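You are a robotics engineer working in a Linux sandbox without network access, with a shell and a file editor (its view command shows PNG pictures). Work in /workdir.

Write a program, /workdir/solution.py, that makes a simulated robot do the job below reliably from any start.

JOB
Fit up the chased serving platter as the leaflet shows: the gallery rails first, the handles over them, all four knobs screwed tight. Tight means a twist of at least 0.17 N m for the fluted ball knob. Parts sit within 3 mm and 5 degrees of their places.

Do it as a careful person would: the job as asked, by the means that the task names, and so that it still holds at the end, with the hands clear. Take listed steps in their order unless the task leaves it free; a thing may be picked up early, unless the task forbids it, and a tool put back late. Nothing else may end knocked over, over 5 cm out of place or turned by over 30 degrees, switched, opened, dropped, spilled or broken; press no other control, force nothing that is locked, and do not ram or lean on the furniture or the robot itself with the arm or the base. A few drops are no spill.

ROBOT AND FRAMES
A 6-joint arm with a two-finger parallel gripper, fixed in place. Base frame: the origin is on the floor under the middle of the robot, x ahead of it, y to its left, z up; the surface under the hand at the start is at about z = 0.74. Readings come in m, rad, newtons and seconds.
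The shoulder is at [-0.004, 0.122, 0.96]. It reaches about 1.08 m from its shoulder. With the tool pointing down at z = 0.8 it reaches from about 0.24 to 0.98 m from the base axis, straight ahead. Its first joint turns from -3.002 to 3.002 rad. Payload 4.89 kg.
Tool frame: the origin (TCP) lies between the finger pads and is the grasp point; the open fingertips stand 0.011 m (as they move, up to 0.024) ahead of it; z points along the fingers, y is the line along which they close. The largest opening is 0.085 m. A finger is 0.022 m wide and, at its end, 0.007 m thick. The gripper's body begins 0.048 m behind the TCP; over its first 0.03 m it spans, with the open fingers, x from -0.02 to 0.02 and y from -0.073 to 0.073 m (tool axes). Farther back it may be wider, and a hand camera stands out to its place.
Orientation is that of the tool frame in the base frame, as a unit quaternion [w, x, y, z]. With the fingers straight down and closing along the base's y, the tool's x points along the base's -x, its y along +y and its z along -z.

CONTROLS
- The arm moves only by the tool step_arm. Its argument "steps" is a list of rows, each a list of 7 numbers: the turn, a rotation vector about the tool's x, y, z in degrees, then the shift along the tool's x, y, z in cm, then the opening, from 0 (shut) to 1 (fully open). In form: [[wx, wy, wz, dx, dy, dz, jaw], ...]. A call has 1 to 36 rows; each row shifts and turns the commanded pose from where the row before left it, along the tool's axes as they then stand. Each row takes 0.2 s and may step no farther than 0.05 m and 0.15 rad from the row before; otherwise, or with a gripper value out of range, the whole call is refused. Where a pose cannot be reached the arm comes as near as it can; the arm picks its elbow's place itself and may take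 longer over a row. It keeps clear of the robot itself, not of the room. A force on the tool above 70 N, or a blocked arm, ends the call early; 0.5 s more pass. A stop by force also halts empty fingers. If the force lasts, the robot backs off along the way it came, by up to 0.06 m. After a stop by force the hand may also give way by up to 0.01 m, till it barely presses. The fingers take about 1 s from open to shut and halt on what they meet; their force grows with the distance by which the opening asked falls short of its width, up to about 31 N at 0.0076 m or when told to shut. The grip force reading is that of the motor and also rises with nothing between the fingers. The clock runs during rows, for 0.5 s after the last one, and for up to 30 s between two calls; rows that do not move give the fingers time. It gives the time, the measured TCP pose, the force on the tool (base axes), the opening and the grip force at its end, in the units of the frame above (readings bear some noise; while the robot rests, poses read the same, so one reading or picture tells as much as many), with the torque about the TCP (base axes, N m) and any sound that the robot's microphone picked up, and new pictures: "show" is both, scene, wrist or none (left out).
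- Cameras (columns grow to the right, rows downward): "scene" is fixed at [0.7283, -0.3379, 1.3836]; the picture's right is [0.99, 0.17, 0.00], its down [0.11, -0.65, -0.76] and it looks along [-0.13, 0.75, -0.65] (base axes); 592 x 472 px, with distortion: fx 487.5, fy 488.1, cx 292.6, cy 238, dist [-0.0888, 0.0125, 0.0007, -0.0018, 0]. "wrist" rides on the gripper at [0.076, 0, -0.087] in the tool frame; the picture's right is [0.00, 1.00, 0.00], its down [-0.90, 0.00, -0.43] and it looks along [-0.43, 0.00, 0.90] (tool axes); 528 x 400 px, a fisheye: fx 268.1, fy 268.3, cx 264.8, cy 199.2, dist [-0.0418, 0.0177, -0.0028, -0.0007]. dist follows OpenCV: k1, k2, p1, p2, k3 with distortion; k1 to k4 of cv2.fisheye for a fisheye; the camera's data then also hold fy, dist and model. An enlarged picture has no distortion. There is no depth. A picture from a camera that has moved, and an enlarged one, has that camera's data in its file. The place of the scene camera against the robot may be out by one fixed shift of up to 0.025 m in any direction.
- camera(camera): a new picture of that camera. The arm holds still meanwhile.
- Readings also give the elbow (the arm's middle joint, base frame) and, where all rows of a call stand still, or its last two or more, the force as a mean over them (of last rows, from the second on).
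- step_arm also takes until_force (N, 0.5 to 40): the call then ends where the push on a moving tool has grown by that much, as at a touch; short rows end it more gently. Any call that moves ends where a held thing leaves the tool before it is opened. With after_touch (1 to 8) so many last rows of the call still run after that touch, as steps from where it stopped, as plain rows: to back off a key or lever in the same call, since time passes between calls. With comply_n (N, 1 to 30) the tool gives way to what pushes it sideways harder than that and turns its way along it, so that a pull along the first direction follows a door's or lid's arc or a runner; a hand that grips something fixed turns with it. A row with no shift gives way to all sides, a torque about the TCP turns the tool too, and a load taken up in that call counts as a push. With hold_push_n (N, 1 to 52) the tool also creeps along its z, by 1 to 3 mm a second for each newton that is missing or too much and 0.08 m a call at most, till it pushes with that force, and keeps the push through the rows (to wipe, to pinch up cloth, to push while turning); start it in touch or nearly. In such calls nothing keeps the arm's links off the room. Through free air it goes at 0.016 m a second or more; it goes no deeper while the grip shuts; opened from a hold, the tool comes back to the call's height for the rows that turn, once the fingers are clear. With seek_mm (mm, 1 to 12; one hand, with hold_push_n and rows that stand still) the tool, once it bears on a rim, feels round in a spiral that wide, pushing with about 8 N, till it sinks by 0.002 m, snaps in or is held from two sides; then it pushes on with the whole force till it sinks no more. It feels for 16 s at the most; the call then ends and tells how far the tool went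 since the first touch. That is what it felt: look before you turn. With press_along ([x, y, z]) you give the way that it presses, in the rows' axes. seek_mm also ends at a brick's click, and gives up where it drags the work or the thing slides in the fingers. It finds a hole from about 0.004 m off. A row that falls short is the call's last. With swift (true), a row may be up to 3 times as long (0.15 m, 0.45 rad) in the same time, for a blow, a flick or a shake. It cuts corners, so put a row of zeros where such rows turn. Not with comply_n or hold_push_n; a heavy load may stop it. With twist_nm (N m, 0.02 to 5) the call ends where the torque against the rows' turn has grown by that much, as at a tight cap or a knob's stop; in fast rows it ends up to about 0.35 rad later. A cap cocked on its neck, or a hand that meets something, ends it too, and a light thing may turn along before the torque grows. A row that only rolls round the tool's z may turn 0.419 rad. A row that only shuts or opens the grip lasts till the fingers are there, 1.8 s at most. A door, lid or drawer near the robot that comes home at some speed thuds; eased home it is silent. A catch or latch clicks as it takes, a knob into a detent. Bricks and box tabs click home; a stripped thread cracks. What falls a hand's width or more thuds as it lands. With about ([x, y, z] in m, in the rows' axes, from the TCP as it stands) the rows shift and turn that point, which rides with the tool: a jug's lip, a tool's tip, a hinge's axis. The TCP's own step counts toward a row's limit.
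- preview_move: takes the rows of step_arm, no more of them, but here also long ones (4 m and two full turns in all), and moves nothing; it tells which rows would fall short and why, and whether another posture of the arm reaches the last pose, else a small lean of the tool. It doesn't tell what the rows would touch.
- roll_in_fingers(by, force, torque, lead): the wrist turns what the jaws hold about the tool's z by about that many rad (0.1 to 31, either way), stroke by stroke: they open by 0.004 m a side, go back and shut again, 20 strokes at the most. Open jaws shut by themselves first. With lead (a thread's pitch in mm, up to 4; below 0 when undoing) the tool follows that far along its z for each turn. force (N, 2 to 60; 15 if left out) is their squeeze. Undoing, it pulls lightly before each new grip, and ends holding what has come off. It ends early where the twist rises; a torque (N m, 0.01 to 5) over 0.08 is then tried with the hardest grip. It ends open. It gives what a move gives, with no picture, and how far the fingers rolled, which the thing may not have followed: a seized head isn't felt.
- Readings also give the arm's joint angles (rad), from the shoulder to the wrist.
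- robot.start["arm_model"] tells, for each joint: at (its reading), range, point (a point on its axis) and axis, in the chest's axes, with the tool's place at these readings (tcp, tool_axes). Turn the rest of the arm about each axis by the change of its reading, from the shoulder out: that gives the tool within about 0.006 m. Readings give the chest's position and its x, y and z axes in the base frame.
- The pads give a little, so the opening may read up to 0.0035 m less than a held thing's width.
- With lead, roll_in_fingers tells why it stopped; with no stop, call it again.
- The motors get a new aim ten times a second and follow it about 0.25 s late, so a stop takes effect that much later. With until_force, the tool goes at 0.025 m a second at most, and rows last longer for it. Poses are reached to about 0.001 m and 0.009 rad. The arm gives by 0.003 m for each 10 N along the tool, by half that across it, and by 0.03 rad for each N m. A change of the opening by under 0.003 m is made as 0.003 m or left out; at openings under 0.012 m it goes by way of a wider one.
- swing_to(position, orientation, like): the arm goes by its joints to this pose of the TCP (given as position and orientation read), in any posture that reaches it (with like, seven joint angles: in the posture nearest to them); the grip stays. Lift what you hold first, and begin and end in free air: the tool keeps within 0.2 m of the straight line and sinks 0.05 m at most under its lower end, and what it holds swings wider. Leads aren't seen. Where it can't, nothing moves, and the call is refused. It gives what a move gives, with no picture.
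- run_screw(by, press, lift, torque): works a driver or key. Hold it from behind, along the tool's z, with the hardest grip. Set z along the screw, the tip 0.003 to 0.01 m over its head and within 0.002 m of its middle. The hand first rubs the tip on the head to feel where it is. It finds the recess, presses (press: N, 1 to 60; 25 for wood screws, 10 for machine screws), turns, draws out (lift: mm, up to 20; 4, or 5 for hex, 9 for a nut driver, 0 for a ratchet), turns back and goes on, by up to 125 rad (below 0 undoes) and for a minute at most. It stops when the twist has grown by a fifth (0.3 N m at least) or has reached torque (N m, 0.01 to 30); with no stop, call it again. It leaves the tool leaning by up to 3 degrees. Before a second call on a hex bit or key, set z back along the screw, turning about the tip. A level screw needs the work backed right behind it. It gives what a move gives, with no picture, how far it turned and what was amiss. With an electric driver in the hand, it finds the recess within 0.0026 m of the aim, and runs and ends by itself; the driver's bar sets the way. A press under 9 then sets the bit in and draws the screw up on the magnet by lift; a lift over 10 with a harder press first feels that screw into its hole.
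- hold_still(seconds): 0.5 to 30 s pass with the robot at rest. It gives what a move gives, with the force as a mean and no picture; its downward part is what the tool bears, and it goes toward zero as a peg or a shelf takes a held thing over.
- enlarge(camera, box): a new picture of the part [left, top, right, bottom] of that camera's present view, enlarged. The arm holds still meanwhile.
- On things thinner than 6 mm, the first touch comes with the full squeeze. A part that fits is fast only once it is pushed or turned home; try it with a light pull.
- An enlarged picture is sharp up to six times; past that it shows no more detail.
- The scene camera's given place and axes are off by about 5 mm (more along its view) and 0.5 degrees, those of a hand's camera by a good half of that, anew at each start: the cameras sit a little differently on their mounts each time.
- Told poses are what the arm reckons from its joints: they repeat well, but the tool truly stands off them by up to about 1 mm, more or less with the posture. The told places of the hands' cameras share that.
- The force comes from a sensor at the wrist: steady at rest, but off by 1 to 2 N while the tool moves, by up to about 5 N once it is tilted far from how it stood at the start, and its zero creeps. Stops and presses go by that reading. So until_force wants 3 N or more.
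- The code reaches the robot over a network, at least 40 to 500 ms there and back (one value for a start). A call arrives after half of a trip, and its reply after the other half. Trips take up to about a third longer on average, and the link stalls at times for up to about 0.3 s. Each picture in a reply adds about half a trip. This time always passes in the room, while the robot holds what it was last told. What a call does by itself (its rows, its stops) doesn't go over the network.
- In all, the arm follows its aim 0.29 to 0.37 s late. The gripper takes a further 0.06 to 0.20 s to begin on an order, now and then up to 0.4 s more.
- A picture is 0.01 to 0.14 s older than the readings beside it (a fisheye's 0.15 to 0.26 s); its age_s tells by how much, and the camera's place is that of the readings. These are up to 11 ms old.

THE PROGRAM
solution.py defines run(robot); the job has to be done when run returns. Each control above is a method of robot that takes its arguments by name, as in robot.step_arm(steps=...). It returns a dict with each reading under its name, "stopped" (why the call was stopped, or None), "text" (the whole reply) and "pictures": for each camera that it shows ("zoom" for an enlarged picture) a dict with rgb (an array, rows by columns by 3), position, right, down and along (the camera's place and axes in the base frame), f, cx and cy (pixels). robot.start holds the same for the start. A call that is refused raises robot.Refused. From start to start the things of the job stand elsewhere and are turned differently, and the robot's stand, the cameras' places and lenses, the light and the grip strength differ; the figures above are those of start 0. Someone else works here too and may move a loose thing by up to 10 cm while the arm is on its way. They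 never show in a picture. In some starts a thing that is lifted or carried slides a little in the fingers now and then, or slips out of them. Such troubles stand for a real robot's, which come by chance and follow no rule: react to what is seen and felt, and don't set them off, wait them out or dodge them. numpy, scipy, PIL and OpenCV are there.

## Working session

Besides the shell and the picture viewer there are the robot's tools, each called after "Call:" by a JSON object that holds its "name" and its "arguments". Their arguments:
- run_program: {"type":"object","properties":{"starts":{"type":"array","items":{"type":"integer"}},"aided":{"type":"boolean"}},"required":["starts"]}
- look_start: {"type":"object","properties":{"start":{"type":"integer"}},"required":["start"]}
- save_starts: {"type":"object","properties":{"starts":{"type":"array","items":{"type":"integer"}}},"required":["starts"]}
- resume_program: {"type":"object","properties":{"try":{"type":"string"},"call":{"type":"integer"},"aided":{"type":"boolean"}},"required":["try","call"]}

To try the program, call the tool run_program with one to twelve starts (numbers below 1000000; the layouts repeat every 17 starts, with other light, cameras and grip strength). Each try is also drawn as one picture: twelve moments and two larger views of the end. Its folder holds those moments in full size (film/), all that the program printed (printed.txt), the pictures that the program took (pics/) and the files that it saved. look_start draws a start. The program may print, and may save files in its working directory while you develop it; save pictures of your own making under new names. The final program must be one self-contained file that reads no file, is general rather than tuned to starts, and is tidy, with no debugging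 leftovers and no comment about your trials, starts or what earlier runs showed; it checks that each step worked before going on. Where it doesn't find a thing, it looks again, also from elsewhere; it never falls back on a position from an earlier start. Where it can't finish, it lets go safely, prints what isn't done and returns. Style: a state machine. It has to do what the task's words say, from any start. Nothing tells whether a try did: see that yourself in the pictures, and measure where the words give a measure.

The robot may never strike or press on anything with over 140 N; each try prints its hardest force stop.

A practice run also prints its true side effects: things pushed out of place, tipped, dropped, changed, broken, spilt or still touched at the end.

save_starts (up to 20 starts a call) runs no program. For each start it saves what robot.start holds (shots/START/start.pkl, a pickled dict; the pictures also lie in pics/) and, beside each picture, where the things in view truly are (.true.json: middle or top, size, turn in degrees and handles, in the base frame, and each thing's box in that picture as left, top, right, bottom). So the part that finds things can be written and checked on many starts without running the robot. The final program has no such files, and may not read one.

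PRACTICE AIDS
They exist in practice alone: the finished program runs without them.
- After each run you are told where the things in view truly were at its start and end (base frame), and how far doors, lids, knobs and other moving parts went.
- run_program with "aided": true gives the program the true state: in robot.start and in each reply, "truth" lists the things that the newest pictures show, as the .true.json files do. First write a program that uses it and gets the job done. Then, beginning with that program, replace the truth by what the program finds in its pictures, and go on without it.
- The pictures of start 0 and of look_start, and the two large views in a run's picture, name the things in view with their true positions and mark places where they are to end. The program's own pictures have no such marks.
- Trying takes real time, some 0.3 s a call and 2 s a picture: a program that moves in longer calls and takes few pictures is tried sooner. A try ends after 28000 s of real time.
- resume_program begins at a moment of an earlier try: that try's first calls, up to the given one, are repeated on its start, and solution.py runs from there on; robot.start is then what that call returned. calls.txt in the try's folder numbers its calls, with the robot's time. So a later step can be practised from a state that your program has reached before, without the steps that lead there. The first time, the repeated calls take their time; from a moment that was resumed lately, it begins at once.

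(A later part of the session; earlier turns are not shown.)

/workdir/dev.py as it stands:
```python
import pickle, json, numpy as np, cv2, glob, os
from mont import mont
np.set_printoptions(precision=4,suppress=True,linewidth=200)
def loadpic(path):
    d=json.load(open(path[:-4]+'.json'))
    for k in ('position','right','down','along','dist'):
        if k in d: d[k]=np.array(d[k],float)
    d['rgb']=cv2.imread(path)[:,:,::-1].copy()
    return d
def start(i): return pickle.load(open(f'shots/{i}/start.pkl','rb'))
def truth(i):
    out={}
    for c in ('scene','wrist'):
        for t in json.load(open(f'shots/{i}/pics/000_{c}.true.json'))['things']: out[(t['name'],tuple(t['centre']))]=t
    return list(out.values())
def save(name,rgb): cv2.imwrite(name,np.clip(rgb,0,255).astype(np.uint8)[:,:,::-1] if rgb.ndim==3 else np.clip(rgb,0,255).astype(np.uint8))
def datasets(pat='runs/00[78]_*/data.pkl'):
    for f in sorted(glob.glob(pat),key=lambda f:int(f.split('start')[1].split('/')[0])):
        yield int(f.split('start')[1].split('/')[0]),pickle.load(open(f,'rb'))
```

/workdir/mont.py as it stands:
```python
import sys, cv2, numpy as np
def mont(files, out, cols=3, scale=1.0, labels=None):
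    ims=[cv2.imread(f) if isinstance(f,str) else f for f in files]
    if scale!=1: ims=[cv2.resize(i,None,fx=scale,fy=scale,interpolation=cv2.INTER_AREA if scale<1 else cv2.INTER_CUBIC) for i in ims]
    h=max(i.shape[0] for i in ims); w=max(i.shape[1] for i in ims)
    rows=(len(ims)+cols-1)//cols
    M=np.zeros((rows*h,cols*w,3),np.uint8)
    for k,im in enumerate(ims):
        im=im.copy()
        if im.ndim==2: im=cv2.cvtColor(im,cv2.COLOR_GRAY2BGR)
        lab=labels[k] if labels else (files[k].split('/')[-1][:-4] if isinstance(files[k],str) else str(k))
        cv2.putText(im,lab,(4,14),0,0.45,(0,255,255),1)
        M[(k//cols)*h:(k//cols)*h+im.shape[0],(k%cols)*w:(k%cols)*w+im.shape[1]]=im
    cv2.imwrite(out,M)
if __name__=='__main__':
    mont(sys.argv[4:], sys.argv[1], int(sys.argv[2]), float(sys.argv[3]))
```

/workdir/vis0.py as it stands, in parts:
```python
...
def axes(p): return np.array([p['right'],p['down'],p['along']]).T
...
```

View /workdir/tmp/a.png

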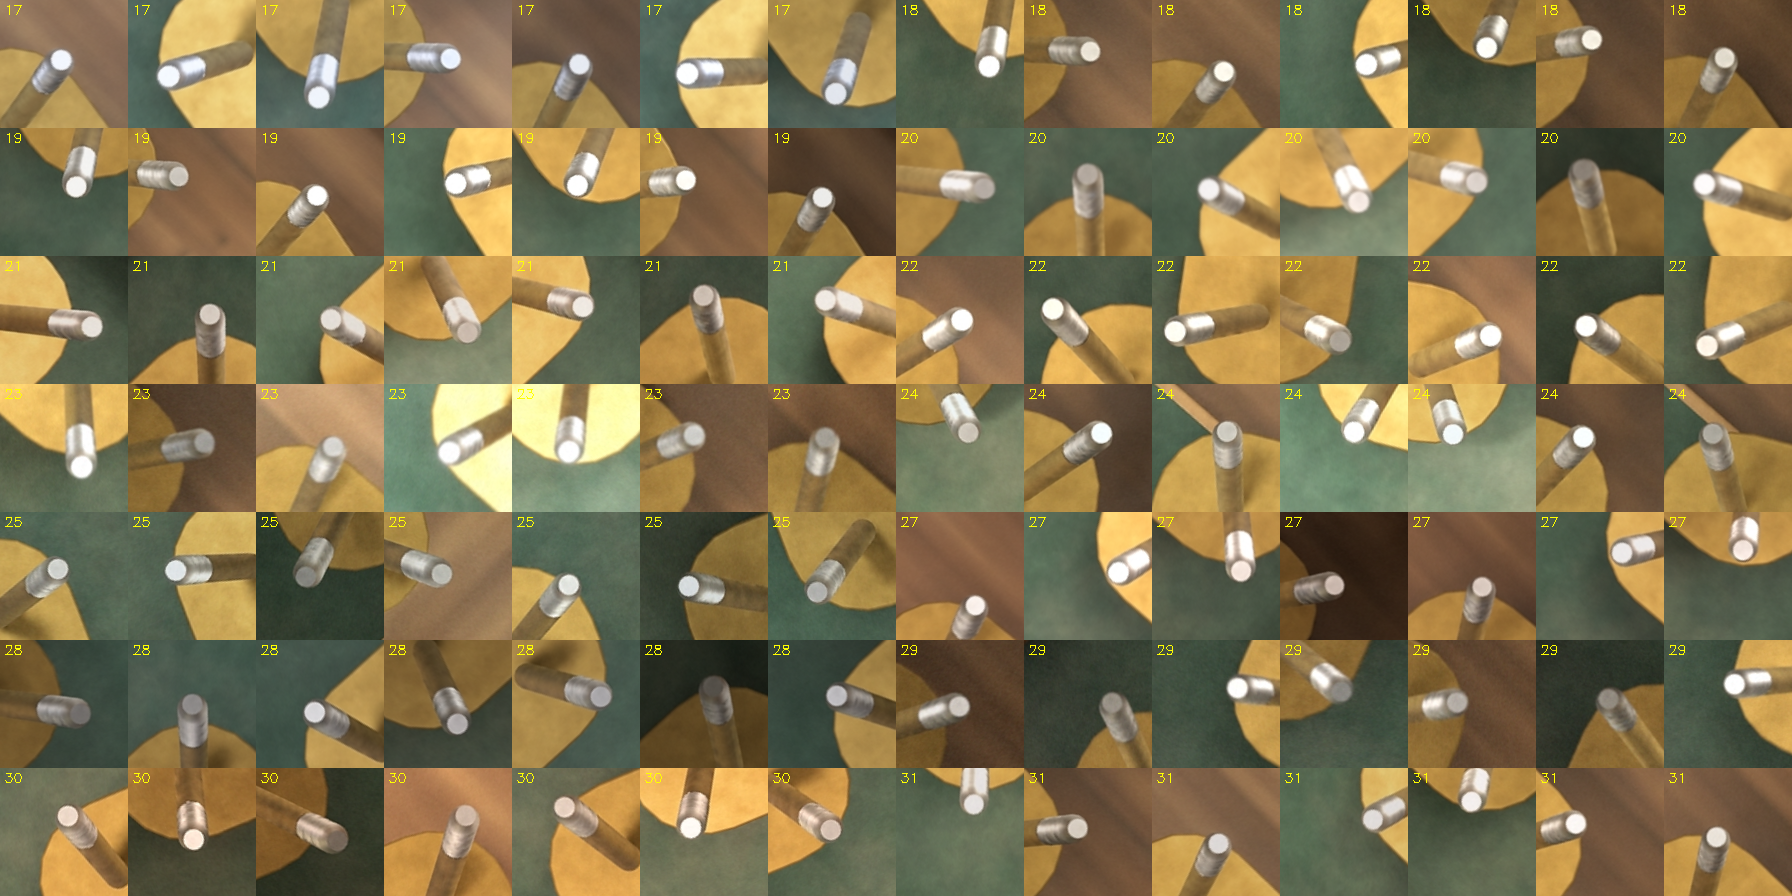

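View /workdir/tmp/b.png

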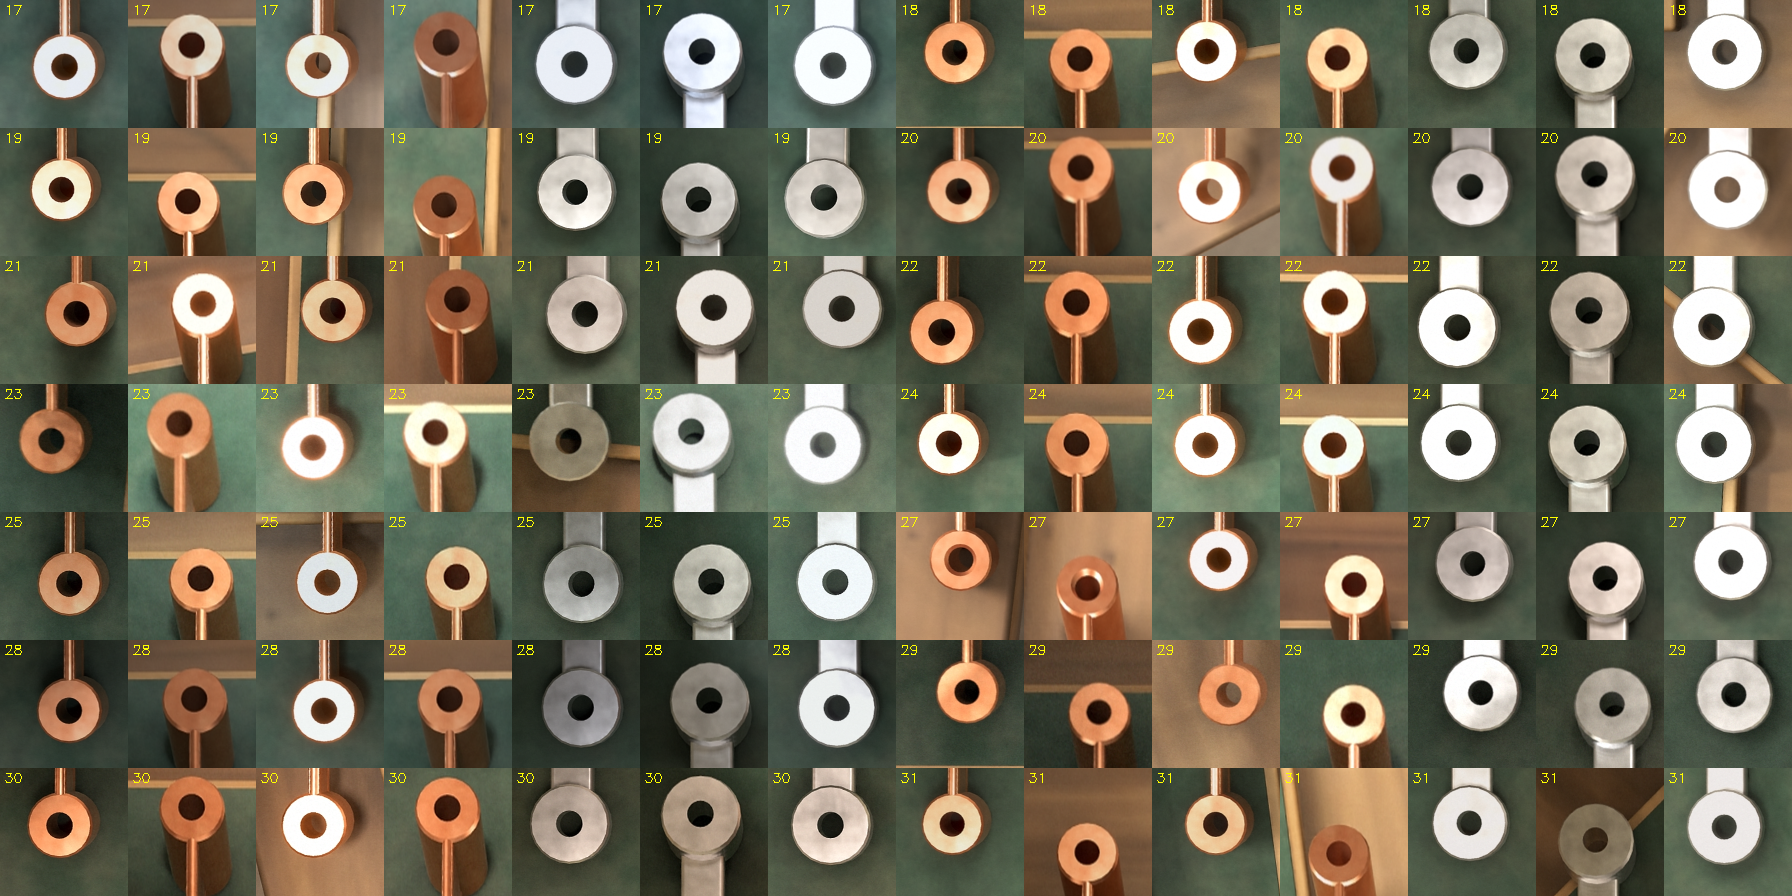

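```bash
cd /workdir; mkdir -p src; cat > src/10_base.py <<'EOF'
"""Fit up the serving platter: two gallery rails, two handles over them, four knobs screwed tight.

The hand camera finds and measures everything; the scene camera only tells where the felt board is.
The job is run by a state machine (class Job) that checks each step before it goes on.
All lengths are in metres, all angles in radians, all places in the base frame.
"""
from dataclasses import dataclass, field

import cv2
import numpy as np
from scipy.ndimage import maximum_filter
from scipy.optimize import least_squares
from scipy.spatial.transform import Rotation

# ---------------------------------------------------------------- the kit

TABLE_Z = 0.74
BOARD_SIZE = np.array([0.76, 0.30])
BOARD_THICK = 0.010
PLATE_SIZE = np.array([0.28, 0.18])
STUDS = np.array([[1, 1, 0], [-1, 1, 0], [-1, -1, 0], [1, -1, 0]]) * [0.122, 0.072, 0]
STUD_HEIGHT = 0.035             # from the plate's top to a stud's tip
STUD_RADIUS = 0.003
TIP_RADIUS = 0.002              # the flat end of a stud
HOLE_RADIUS = 0.0036            # the hole of an eye, seen from above
SINK_RADIUS = 0.0046            # the same hole from below, where it is countersunk
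KNOB_RADIUS = 0.0125

UP = np.array([0.0, 0.0, 1.0])


# ---------------------------------------------------------------- geometry

def unit(v):
    return v / np.linalg.norm(v, axis=-1, keepdims=True)


def wrap(angle, period=2 * np.pi):
    return (angle + period / 2) % period - period / 2


def heading(yaw):
    return np.array([np.cos(yaw), np.sin(yaw), 0.0])


def bearing(v):
    return float(np.arctan2(v[1], v[0]))


def turn(rotvec):
    return Rotation.from_rotvec(rotvec).as_matrix()


def rotvec_of(matrix):
    return Rotation.from_matrix(matrix).as_rotvec()


def angle_between(a, b):
    return float(np.arccos(np.clip(unit(a) @ unit(b), -1, 1)))


def frame(x, z):
    """Axes (as columns) with the given z, and x as near to the given one as that allows."""
    z = unit(np.asarray(z, float))
    x = unit(x - z * (x @ z))
    return np.column_stack([x, np.cross(z, x), z])


def tool_axes(yaw, lean=0.0):
    """Fingers down, the camera behind them as seen along yaw; lean swings the fingertips ahead."""
    return frame(-heading(yaw), heading(yaw) * np.sin(lean) - UP * np.cos(lean))


@dataclass
class Pose:
    p: np.ndarray
    R: np.ndarray

    def __mul__(self, other):
        return Pose(self.at(other.p), self.R @ other.R)

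    def at(self, local):
        return self.p + np.asarray(local) @ self.R.T

    def local(self, points):
        return (np.asarray(points) - self.p) @ self.R

    def inverse(self):
        return Pose(-self.p @ self.R, self.R.T)

    def shifted(self, by):
        return Pose(self.p + by, self.R)

    def nudged(self, six):
        """Shifted by six[:3] and turned by six[3:], both in the pose's own axes."""
        return self * Pose(np.asarray(six[:3], float), turn(six[3:]))

EOF
cat > src/30_fine.py <<'EOF'
# ---------------------------------------------------------------- pictures

CAMERA = Pose(np.array([0.0764, 0.0, -0.087]),
              np.array([[0, 1, 0], [-0.90283, 0, -0.43], [-0.43, 0, 0.90283]]).T)


@dataclass
class View:
    """An enlarged picture of the hand camera, with the tool's pose and the camera's place on the tool."""
    rgb: np.ndarray
    f: float
    centre: np.ndarray
    tool: Pose
    mount: Pose

    @staticmethod
    def of(picture, mount):
        told = Pose(np.array(picture["position"], float), frame(np.array(picture["right"]), picture["along"]))
        return View(picture["rgb"], picture["f"], np.array([picture["cx"], picture["cy"]]),
                    told * CAMERA.inverse(), mount)

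    @property
    def camera(self):
        return self.tool * self.mount

    def project(self, points, mount=None):
        local = (self.tool * (mount or self.mount)).local(points)
        return local[..., :2] / np.maximum(local[..., 2:], 1e-6) * self.f + self.centre

    def ray(self, pixel):
        return unit(self.camera.R @ np.append((pixel - self.centre) / self.f, 1))

    def onto(self, pixel, point, normal=UP):
        """Where the pixel's ray meets the plane through point."""
        origin, ray = self.camera.p, self.ray(pixel)
        return origin + ray * ((point - origin) @ normal) / (ray @ normal)

    def holds(self, points, margin=0):
        pixels = self.project(points)
        size = np.array(self.rgb.shape[1::-1])
        return np.all((pixels >= margin) & (pixels <= size - 1 - margin), axis=-1)

    def sample(self, points):
        """Colours at a 2-D array of points."""
        pixels = self.project(points).astype(np.float32)
        return cv2.remap(self.rgb.astype(np.float32), pixels[..., 0], pixels[..., 1], cv2.INTER_LINEAR,
                         borderMode=cv2.BORDER_REPLICATE)


class Patch:
    """A view laid flat on a plane, with the directions of its edges."""

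    def __init__(self, view, plane, half, step, blur=1.0):
        self.view, self.plane, self.step = view, plane, step
        self.n = int(round(half / step))
        ticks = np.arange(-self.n, self.n + 1) * step
        x, y = np.meshgrid(ticks, ticks)
        self.points = plane.at(np.dstack([x, y, 0 * x]))
        self.seen = view.holds(self.points, 2)
        self.rgb = view.sample(self.points)
        pixel = np.linalg.norm(plane.p - view.camera.p) / view.f
        smooth = np.log(cv2.GaussianBlur(self.rgb, (0, 0), blur * max(0.8, pixel / step)) + 12)
        gx = cv2.Sobel(smooth, -1, 1, 0) * self.seen[..., None]
        gy = cv2.Sobel(smooth, -1, 0, 1) * self.seen[..., None]
        slope = (gx + 1j * gy).astype(np.complex64)
        power = (np.abs(slope) ** 2).mean(-1)
        faint = 2.0 * np.median(power[self.seen]) + 1e-6 if self.seen.any() else 1.0
        self.lines = (slope ** 2).mean(-1) / (power + faint)        # edge directions, either way round
        self.rises = slope.mean(-1) / np.sqrt(power + faint)        # which way it gets brighter

    def flatten(self, points):
        """Where points show in the patch, as complex numbers in pixels from its middle."""
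        eye, local = self.plane.local(self.view.camera.p), self.plane.local(points)
        flat = eye + (local - eye) * (eye[2] / (eye[2] - local[..., 2:]))
        return (flat[..., 0] + 1j * flat[..., 1]) / self.step

    def match(self, outline, reach, bright=0):
        """How well a closed or open line of points fits the edges, for each shift up to reach.

        bright is +1 if the left of the line has to be the brighter side, -1 the darker, 0 either.
        """
        flat = self.flatten(outline)
        normals = 1j * np.gradient(flat)
        normals /= np.abs(normals) + 1e-9
        r = int(reach / self.step)
        image = self.rises if bright else self.lines
        weights = bright * np.conj(normals) if bright else np.conj(normals) ** 2
        pad = max(0, r + int(np.abs(flat).max()) + 2 - self.n)
        image = np.pad(image, pad) if pad else image
        total = np.zeros((2 * r + 1, 2 * r + 1), np.complex64)
        for spot, weight in zip(flat, weights.astype(np.complex64)):
            col, row = (int(round(c)) + self.n + pad - r for c in (spot.real, spot.imag))
            total += weight * image[row:row + 2 * r + 1, col:col + 2 * r + 1]
        return total.real / len(flat)

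    def peaks(self, scores, count=1, apart=0.005, least=-1.0):
        """The best places of a map from match, as (score, point)."""
        top = maximum_filter(scores, size=2 * int(apart / self.step) + 1)
        rows, cols = np.nonzero((scores >= top) & (scores > least))
        r = len(scores) // 2
        return [(float(scores[rows[k], cols[k]]), self.plane.at(np.array([cols[k] - r, rows[k] - r, 0]) * self.step))
                for k in np.argsort(-scores[rows, cols])[:count]]


def circle(plane, radius, count=40, start=0.0, span=2 * np.pi, below=0.0):
    angles = start + (np.arange(count) + 0.5) / count * span
    return plane.at(np.column_stack([radius * np.cos(angles), radius * np.sin(angles), 0 * angles - below]))


def stroke(a, b, count=12):
    return a + (b - a) * np.linspace(0, 1, count)[:, None]


def sharpen_circle(view, plane, radius, bright, slack):
    """Fit a circle to the edge that runs within slack of a rough one. Gives its middle and radius."""
    angles = np.arange(72) * np.pi / 36
    spokes = np.column_stack([np.cos(angles), np.sin(angles), 0 * angles])
    offsets = np.linspace(-2 * slack, 2 * slack, 65)
    grey = view.sample(plane.at(spokes[:, None] * (radius + offsets)[None, :, None])).mean(-1)
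    slope = -bright * np.gradient(cv2.GaussianBlur(grey, (0, 1), 2.0), axis=1)
    slope = np.maximum(slope, 0) * np.exp(-(offsets / (1.5 * slack)) ** 4)
    found = offsets[slope.argmax(1)]
    trust = np.minimum(1, slope.max(1) / (np.median(slope.max(1)) + 1e-6))
    terms = np.column_stack([spokes[:, :2], np.ones(len(angles))])
    fit = least_squares(lambda x: trust * (terms @ x - found) / slack, np.zeros(3), loss="cauchy", f_scale=0.15,
                        x_scale=slack).x
    return plane.at([fit[0], fit[1], 0]), radius + fit[2]


@dataclass
class Sighting:
    """A feature's pixel in a view, and how well it matched."""
    view: View
    pixel: np.ndarray
    score: float
    note: float = 0.0


def find_stud(view, guess, axis, reach):
    """The middle of a stud's flat tip, or None."""
    plane = Pose(guess, frame(view.camera.p - guess + 1e-4 * view.camera.R[:, 0], axis))
    patch = Patch(view, plane, reach + 0.008, 0.00016)
    scores = 0.55 * patch.match(circle(plane, TIP_RADIUS), reach, bright=1)
    scores += 0.25 * patch.match(circle(plane, STUD_RADIUS, 24, np.pi / 2, np.pi, 0.0012), reach)
    for side in (-STUD_RADIUS, STUD_RADIUS):
        scores += 0.1 * patch.match(stroke(plane.at([0, side, -0.0015]), plane.at([0, side, -0.008]), 6), reach)
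    score, point = patch.peaks(scores)[0]
    if score < 0.5 or not view.holds(point, 8):
        return None
    point, _ = sharpen_circle(view, Pose(point, plane.R), TIP_RADIUS, 1, 0.0004)
    return Sighting(view, view.project(point), score)


def find_eye(view, guess, axis, rim, reach):
    """The middle of an eye's top face, or None. Its note is above 0 where the hole is countersunk."""
    plane = Pose(guess, frame(view.camera.R[:, 0], axis))
    patch = Patch(view, plane, reach + rim + 0.002, 0.00025)
    best = (-1.0, None, None)
    for scale in (0.94, 1.0, 1.06):
        outer = patch.match(circle(plane, rim * scale, 56), reach)
        holes = [patch.match(circle(plane, radius * scale), reach) for radius in (HOLE_RADIUS, SINK_RADIUS)]
        score, point = patch.peaks((outer + np.maximum(*holes)) / 2)[0]
        best = max(best, (score, point, scale), key=lambda b: b[0])
    score, point, scale = best
    if score < 0.55 or not view.holds(point, 8):
        return None
    close = Patch(view, Pose(point, plane.R), 0.007, 0.00012)
    sunk = close.match(circle(close.plane, SINK_RADIUS * scale), 0.0003).max()
    if sunk < 0.55:
        point, radius = sharpen_circle(view, close.plane, HOLE_RADIUS * scale, -1, 0.0006)
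    return Sighting(view, view.project(point), score, sunk - 0.55)


def fit_pose(start, model, sightings, stiffness=None, mount=None):
    """The pose that puts the model's points on their sightings, given as (index, Sighting).

    stiffness holds the pose near start: how far each of its six ways is expected to be off.
    With mount, the camera's place on the tool is fitted too. Gives pose, mount and the largest miss.
    """
    spread = np.array([0.05] * 3 + [0.5] * 3 if stiffness is None else stiffness, float)
    if mount:
        spread = np.append(spread, [0.003] * 3 + [0.006] * 3)

    def misses(x):
        pose, fitted = start.nudged(x[:6] * spread[:6]), mount.nudged(x[6:] * spread[6:]) if mount else None
        return np.array([(s.view.project(pose.at(model[k]), fitted) - s.pixel)
                         * np.linalg.norm(pose.at(model[k]) - s.view.camera.p) / s.view.f for k, s in sightings])

    x = least_squares(lambda x: np.append(misses(x) / 0.0003, x), np.zeros(len(spread)), loss="soft_l1").x
    return (start.nudged(x[:6] * spread[:6]), mount.nudged(x[6:] * spread[6:]) if mount else None,
            np.linalg.norm(misses(x), axis=1).max())

EOF
cat > load.py <<'EOF'
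import glob
from dev import *
exec(''.join(open(f).read() for f in sorted(glob.glob('/workdir/src/*.py'))))
EOF
cat > t1.py <<'EOF'
from load import *
import time
cal={}
for s,D in datasets():
    P=[x for x in D['truth'] if 'platter' in x['name']][0]
    pl=Pose(np.array([*P['centre'][:2],0.799 if P['tilt']==0 else 0.795]),frame(heading(np.radians(P['yaw'])),UP))
    S=[];sc=[];t0=time.time()
    for t,z in D['log']:
        if t[0]=='stud':
            v=View.of(z,CAMERA); f=find_stud(v,pl.at(STUDS[t[2]]),UP,0.012)
            if f: S.append((t[2],f,t[1])); sc.append(f.score)
    t1=time.time()-t0
    p,m,miss=fit_pose(pl,STUDS,[a[:2] for a in S],mount=CAMERA)
    res=np.array([np.linalg.norm(f.view.project(p.at(STUDS[k]),m)-f.pixel)*np.linalg.norm(p.at(STUDS[k])-f.view.camera.p)/f.view.f for k,f,_ in S])*1e3
    d=CAMERA.inverse()*m
    p2,m2,_=fit_pose(pl,STUDS,[a[:2] for a in S if a[2] in (0,1,3)],mount=CAMERA)
    print(s,len(S),'sc %.2f %.2f'%(min(sc),np.median(sc)),'res %.2f %.2f'%(np.median(res),res.max()),'dp',((p.p-pl.p)*1e3).round(1),'tilt %.2f'%np.degrees(angle_between(p.R[:,2],UP)),'mount',((m.p-CAMERA.p)*1e3).round(1),np.degrees(rotvec_of(d.R)).round(2),'3view',((p2.p-p.p)*1e3).round(1),((m2.p-m.p)*1e3).round(1),'%.1fs'%t1)
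    cal[s]=(m.p,m.R,p.p,p.R)
pickle.dump(cal,open('tmp/cal.pkl','wb'))
EOF
python3 t1.py
```

```text
17 24 sc 0.88 0.95 res 0.25 0.49 dp [ 1.2  0.  -0.6] tilt 2.40 mount [-0.1  0.5  6.4] [-0.11  0.07 -0.19] 3view [ 0.1 -0.1 -1.3] [-0.5 -0.   1.2] 0.6s
18 24 sc 0.92 0.95 res 0.16 0.46 dp [1.9 1.2 0.5] tilt 2.22 mount [ 0.7 -2.6 -3.6] [ 0.26 -0.05  0.23] 3view [ 0.1 -0.2 -4.2] [ 0.  -0.4  4.2] 0.5s
19 24 sc 0.82 0.94 res 0.11 0.28 dp [1.3 1.4 0.2] tilt 2.38 mount [ 0.3 -1.5 -3.4] [-0.06 -0.04  0.22] 3view [-0.  -0.  -1.3] [-0.2  0.   1.3] 0.5s
20 24 sc 0.75 0.93 res 0.17 0.34 dp [-0.8 -0.4  0.7] tilt 0.10 mount [ 1.  -0.   4.9] [0.14 0.02 0.3 ] 3view [0.  0.1 2. ] [-0.4  0.3 -2.1] 0.5s
21 24 sc 0.80 0.92 res 0.11 0.21 dp [-0.2 -0.5  0.7] tilt 0.05 mount [2.1 1.7 2.7] [0.06 0.17 0.1 ] 3view [ 0.  -0.   0.7] [-0.2  0.1 -0.8] 0.6s
22 24 sc 0.82 0.94 res 0.14 0.52 dp [-0.4 -0.9  1.2] tilt 0.05 mount [-1.8 -2.3  6.7] [ 0.04 -0.25  0.28] 3view [-0.   0.   1.5] [-0.4 -0.3 -1.5] 0.7s
23 24 sc 0.77 0.93 res 0.12 0.31 dp [ 0.4 -0.4  0.3] tilt 2.41 mount [ 0.9 -1.8  2.9] [ 0.07 -0.26 -0.01] 3view [ 0.  -0.   2.1] [-0.5 -0.2 -2.2] 0.6s
24 24 sc 0.65 0.93 res 0.14 0.37 dp [-0.4  0.1  1.1] tilt 0.05 mount [ 1.5 -1.8 -1. ] [ 0.05 -0.23 -0.32] 3view [-0.1 -0.   0.2] [ 0.1  0.  -0.2] 0.7s
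25 24 sc 0.76 0.93 res 0.12 0.42 dp [-0.5 -0.6  0.1] tilt 0.03 mount [-1.5  0.4  1.8] [-0.14  0.12  0.12] 3view [-0.   0.1  2.6] [-0.   0.  -2.5] 0.6s
27 24 sc 0.75 0.95 res 0.09 0.19 dp [ 2.   1.2 -0.2] tilt 2.30 mount [ 3.2 -2.4 -7.1] [ 0.07  0.3  -0.08] 3view [-0.  -0.  -1.4] [-0.1  0.2  1.4] 0.5s
28 24 sc 0.56 0.91 res 0.13 4.86 dp [-0.1  0.8  1.7] tilt 0.01 mount [-1.   1.3  2.1] [-0.1   0.31 -0.08] 3view [-0.  -0.1  1.8] [ 0.2  0.2 -1.9] 0.4s
29 24 sc 0.74 0.90 res 0.13 0.31 dp [0.2 0.3 0.2] tilt 0.04 mount [ 2.7  0.9 -4.7] [-0.06  0.08 -0.03] 3view [ 0.1 -0.  -2.4] [0.1 0.1 2.5] 0.4s
30 24 sc 0.59 0.90 res 0.13 0.28 dp [-0.5  0.   0.6] tilt 0.04 mount [1.4 0.  4.1] [ 0.14  0.09 -0.02] 3view [-0.1 -0.   2. ] [-0.4 -0.  -2.1] 0.4s
31 24 sc 0.83 0.92 res 0.18 0.51 dp [-0.1  0.5  0.4] tilt 0.01 mount [ 1.3 -2.  -8.2] [ 0.05  0.1  -0.34] 3view [-0.1  0.1 -0.7] [0.2 0.  0.7] 0.4s
```

```bash
cd /workdir
cat > t2.py <<'EOF'
from load import *
cal=pickle.load(open('tmp/cal.pkl','rb'))
ims=[];lab=[]
for s,D in datasets():
    m=Pose(*cal[s][:2])
    K=[x for x in D['truth'] if 'knob' in x['name']]
    for t,z in D['log']:
        if t[0]=='knob' and (K[t[1]]['centre'][2]<0.76 or (t[1]==1 and s in(21,23,25,28))):
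            v=View.of(z,m); c=np.array(K[t[1]]['centre'])
            pl=Pose(c,frame(v.camera.R[:,0],c-v.camera.p))
            P=Patch(v,pl,0.0176,0.00016)
            im=P.rgb[:,:,::-1].astype('u1').copy(); ims.append(im); lab.append(f"{s} t{K[t[1]]['tilt']}")
            if t[2]==0: ims.append(cv2.cvtColor((np.abs(P.lines)*255).astype('u1'),cv2.COLOR_GRAY2BGR)); lab.append('')
mont(ims[:36],'tmp/a.png',9,0.9,lab)
EOF
python3 t2.py
```

```text
(no output)
```

View /workdir/tmp/a.png

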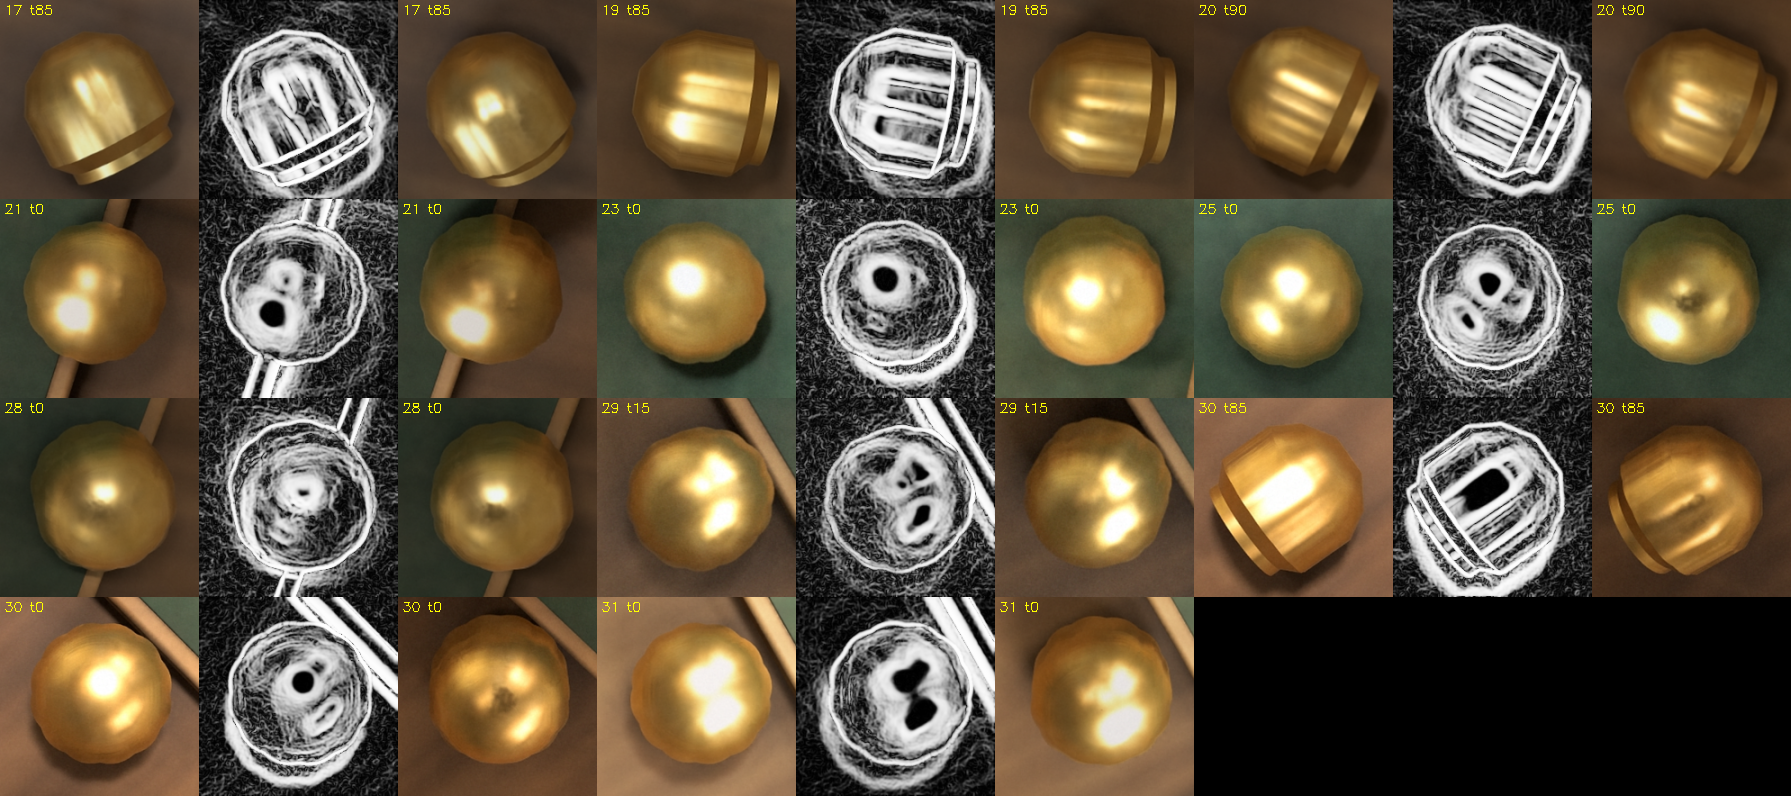

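```bash
cd /workdir; python3 - <<'EOF'
s=open('src/30_fine.py').read()
s=s.replace('''        gx = cv2.Sobel(smooth, -1, 1, 0) * self.seen[..., None]
''','''        smooth += hue * (smooth - smooth.mean(-1, keepdims=True))
        gx = cv2.Sobel(smooth, -1, 1, 0) * self.seen[..., None]
''').replace("half, step, blur=1.0):","half, step, blur=1.0, hue=0.0, crisp=0.0):")
s=s.replace('''        self.lines = (slope''','''        faint = faint + crisp * cv2.GaussianBlur(power, (0, 0), 4.0)
        self.lines = (slope''')
s=s.replace('''    def peaks(self''','''    def fit(self, outline):
        """How well a line of points fits the edges just where it is."""
        flat = self.flatten(outline)
        normals = 1j * np.gradient(flat)
        edges = map_coordinates(self.lines, [flat.imag + self.n, flat.real + self.n], order=1)
        return float(np.mean((edges * np.conj(normals / (np.abs(normals) + 1e-9)) ** 2).real))

    def peaks(self''')
open('src/30_fine.py','w').write(s)
s=open('src/10_base.py').read()
s=s.replace("import maximum_filter","import map_coordinates, maximum_filter").replace("import least_squares","import least_squares, minimize")
s=s.replace("KNOB_RADIUS = 0.0125\n","""KNOB_RADIUS = 0.0125
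KNOB_MIDDLE = 0.0118            # above its foot
KNOB_PROFILE = np.array([[9.0, 0.0], [11.9, 4.3], [12.3, 13.0], [11.0, 18.0], [7.0, 22.0], [2.5, 23.5]]) / 1000
""")
open('src/10_base.py','w').write(s)
EOF
cat > src/35_knob.py <<'EOF'
def knob_outline(middle, axis, eye, count=72):
    """The outline of a knob as seen from eye."""
    sides = frame(np.cross(middle - eye, [0.6, 0.8, 0.01]), middle - eye)
    ways = circle(Pose(np.zeros(3), sides), 1.0, 96)
    along = ways @ axis
    across = ways - along[:, None] * axis
    radii, heights = KNOB_PROFILE[:, 0], KNOB_PROFILE[:, 1] - KNOB_MIDDLE
    ring = np.argmax(np.outer(along, heights) + np.outer(np.linalg.norm(across, axis=1), radii), axis=1)
    corners = heights[ring, None] * axis + radii[ring, None] * unit(across + 1e-9)
    corners = np.vstack([corners, corners[:1]])
    run = np.append(0, np.cumsum(np.linalg.norm(np.diff(corners @ sides[:, :2], axis=0), axis=1)))
    stops = np.arange(count) * run[-1] / count
    return middle + np.column_stack([np.interp(stops, run, c) for c in corners.T])


def meet(origins, rays, guess):
    """The point nearest to all rays; along a lone ray, the one nearest to guess."""
    across = [np.eye(3) - np.outer(ray, ray) for ray in rays]
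    return np.linalg.solve(sum(across) + 1e-5 * np.eye(3), sum(a @ o for a, o in zip(across, origins)) + 1e-5 * guess)


def knob_patch(view, middle, reach, step):
    plane = Pose(middle, frame(view.camera.R[:, 0], view.camera.p - middle))
    return Patch(view, plane, reach + 0.017, step, hue=HUE, crisp=CRISP)

HUE=2.0; CRISP=0.7
def find_knob(views, guess, reach):
    """A knob's middle, its axis (foot to top) and the match, from two or more views of it."""
    axes = [UP] + [heading(yaw) * np.sin(tilt) + UP * np.cos(tilt)
                   for tilt, count in ((0.3, 6), (0.65, 10), (1.05, 14), (1.5, 24), (1.9, 14))
                   for yaw in np.arange(count) * 2 * np.pi / count]
    middle, origins = guess, [view.camera.p for view in views]
    for reach, step in ((reach, 0.0005), (0.002, 0.00025)):
        patches = [knob_patch(view, middle, reach, step) for view in views]
        trials = [[patch.peaks(patch.match(knob_outline(middle, axis, patch.view.camera.p), reach))[0]
                   for patch in patches] for axis in axes]
        ranks = np.argsort([-sum(score for score, _ in trial) for trial in trials])
        places = [meet(origins, [unit(point - o) for (_, point), o in zip(trials[k], origins)], middle) for k in ranks[:3]]
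        middle = places[0]
    patches = [knob_patch(view, middle, 0.002, 0.00016) for view in views]

    def refine(start):
        def pose(x):
            return start.nudged([*x[:3] * 0.0004, *x[3:] * 0.08, 0])

        def misfit(x):
            knob = pose(x)
            return -np.mean([patch.fit(knob_outline(knob.p, knob.R[:, 2], patch.view.camera.p)) for patch in patches])

        best = minimize(misfit, np.zeros(5), method="Nelder-Mead",
                        options={"initial_simplex": np.vstack([np.zeros(5), np.eye(5)]), "xatol": 0.05, "maxfev": 250})
        return pose(best.x).p, pose(best.x).R[:, 2], -best.fun

    return max((refine(Pose(place, frame(np.array([0.6, 0.8, 0.01]), axes[k]))) for k, place in zip(ranks, places)),
               key=lambda found: found[2])

EOF
cat > t2.py <<'EOF'
from load import *
import load, time, sys
cal=pickle.load(open('tmp/cal.pkl','rb'))
F=[]
t0=time.time()
for s,D in datasets():
    m=Pose(*cal[s][:2])
    K=[x for x in D['truth'] if 'knob' in x['name']]
    out=[]
    for k,x in enumerate(K):
        V=[View.of(z,m) for t,z in D['log'] if t[0]=='knob' and t[1]==k]; c=np.array(x['centre'])
        if angle_between(V[0].camera.p-c,V[1].camera.p-c)<0.2: continue
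        p,a,sc=find_knob(V,c+[0.004,-0.003,0.005],0.015)
        out.append('%s t%d/%d s%.2f'%(((p-c)*1e3).round(1),np.degrees(angle_between(a,UP)),x['tilt'],sc)); F.append((V,p,a,x['tilt']))
    print(s,' | '.join(out))
print(time.time()-t0,len(F))
if len(sys.argv)>1:
    P=[([knob_patch(v,p,0.002,0.00016) for v in V],p,a,t) for V,p,a,t in F]
    P0=load.KNOB_PROFILE.copy()
    def f(x):
        load.KNOB_PROFILE[:]=P0+x.reshape(-1,2)*1e-3
        return -np.mean([(4 if t>50 else 1)*np.mean([q.fit(knob_outline(p,a,q.view.camera.p)) for q in Q]) for Q,p,a,t in P])
    r=minimize(f,np.zeros(P0.size),method='Powell',options=dict(maxfev=1200,xtol=1e-2)); f(r.x); print(r.fun,(load.KNOB_PROFILE*1e3).round(1).tolist())
EOF
python3 t2.py fit
```

```text
17 [0.4 0.  1.2] t84/85 s0.57 | [ 0.2 -0.7 -0.2] t2/0 s0.60 | [ 0.4 -0.2 -0.9] t11/0 s0.62 | [ 0.5 -0.1 -0.8] t15/0 s0.62
18 [1.4 1.3 0.7] t2/0 s0.62 | [0.8 1.1 0.5] t2/0 s0.62 | [ 1.7  0.8 -0.3] t14/0 s0.59 | [1.8 1.4 0.2] t13/0 s0.65
19 [0.3 0.6 0.1] t14/0 s0.62 | [-0.5  0.7  0.2] t81/85 s0.59 | [ 0.7  0.3 -1.1] t9/0 s0.61
20 [-0.6 -0.2  1.3] t87/90 s0.61 | [-0.2  0.   0.9] t2/0 s0.66 | [-0.7  0.   0.6] t2/0 s0.65 | [-0.4  0.4 -0.3] t13/0 s0.64
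21 [ 0.3 -0.7 -0. ] t14/0 s0.66 | [ 0.3 -1.3 -0. ] t2/0 s0.61 | [ 0.6 -0.4 -0.6] t14/0 s0.63 | [ 0.3 -0.9 -0.3] t13/0 s0.64
22 [ 0.4 -0.2  0.1] t16/0 s0.62 | [-0.1 -1.2  0.8] t2/0 s0.62 | [ 0.3 -0.2 -0.1] t16/0 s0.59 | [ 0.1 -0.1 -0.5] t13/0 s0.58
23 [ 0.2 -0.7  0.5] t13/0 s0.64 | [-0.3 -0.5  0.4] t14/0 s0.62 | [-0.2 -0.8  0. ] t9/0 s0.63 | [ 0.4 -0.4 -0.2] t14/0 s0.63
24 [-0.8 -0.3  0.5] t13/0 s0.65 | [-0.6  0.7 -0.4] t14/0 s0.63 | [-0.7 -0.8  0. ] t14/0 s0.65 | [-0.2  0.2 -0.1] t12/0 s0.64
25 [-0.2 -0.1 -0.8] t15/0 s0.61 | [ 0.  -0.2 -1.6] t16/0 s0.61 | [-0.7 -0.8 -0.3] t13/0 s0.63 | [-0.4 -0.7 -0.4] t14/0 s0.62
27 [ 0.5 -0.   0. ] t1/0 s0.62 | [ 0.7 -0.1  0.1] t2/0 s0.66 | [ 0.8  0.4 -0.2] t14/0 s0.64 | [0.5 0.1 1.2] t1/0 s0.69
28 [0.1 0.8 0.2] t14/0 s0.59 | [0.1 0.9 1.4] t4/0 s0.56 | [-0.9  1.2  1. ] t0/0 s0.53
29 [ 0.5  1.  -0.6] t5/0 s0.56 | [0.9 0.5 0.2] t1/0 s0.64 | [ 0.2  0.4 -0.3] t13/0 s0.65 | [ 0.1  0.2 -0.5] t20/15 s0.58
30 [-0.2  0.4 -0.6] t15/0 s0.63 | [-0.8  0.2 -0.6] t14/0 s0.62 | [-0.8  0.1  0.7] t83/85 s0.56 | [-0.7  0.3 -0. ] t1/0 s0.60
31 [ 0.2  0.6 -1.2] t9/0 s0.58 | [-0.3  0.8 -0.7] t14/0 s0.63 | [-0.7  0.2  0.4] t3/0 s0.68 | [-0.8  0.8  0.4] t2/0 s0.65
25.351601123809814 54
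-0.7760407211042869 [[9.1, 0.0], [11.9, 4.4], [12.5, 12.9], [11.0, 18.0], [6.7, 22.0], [3.9, 23.6]]
```

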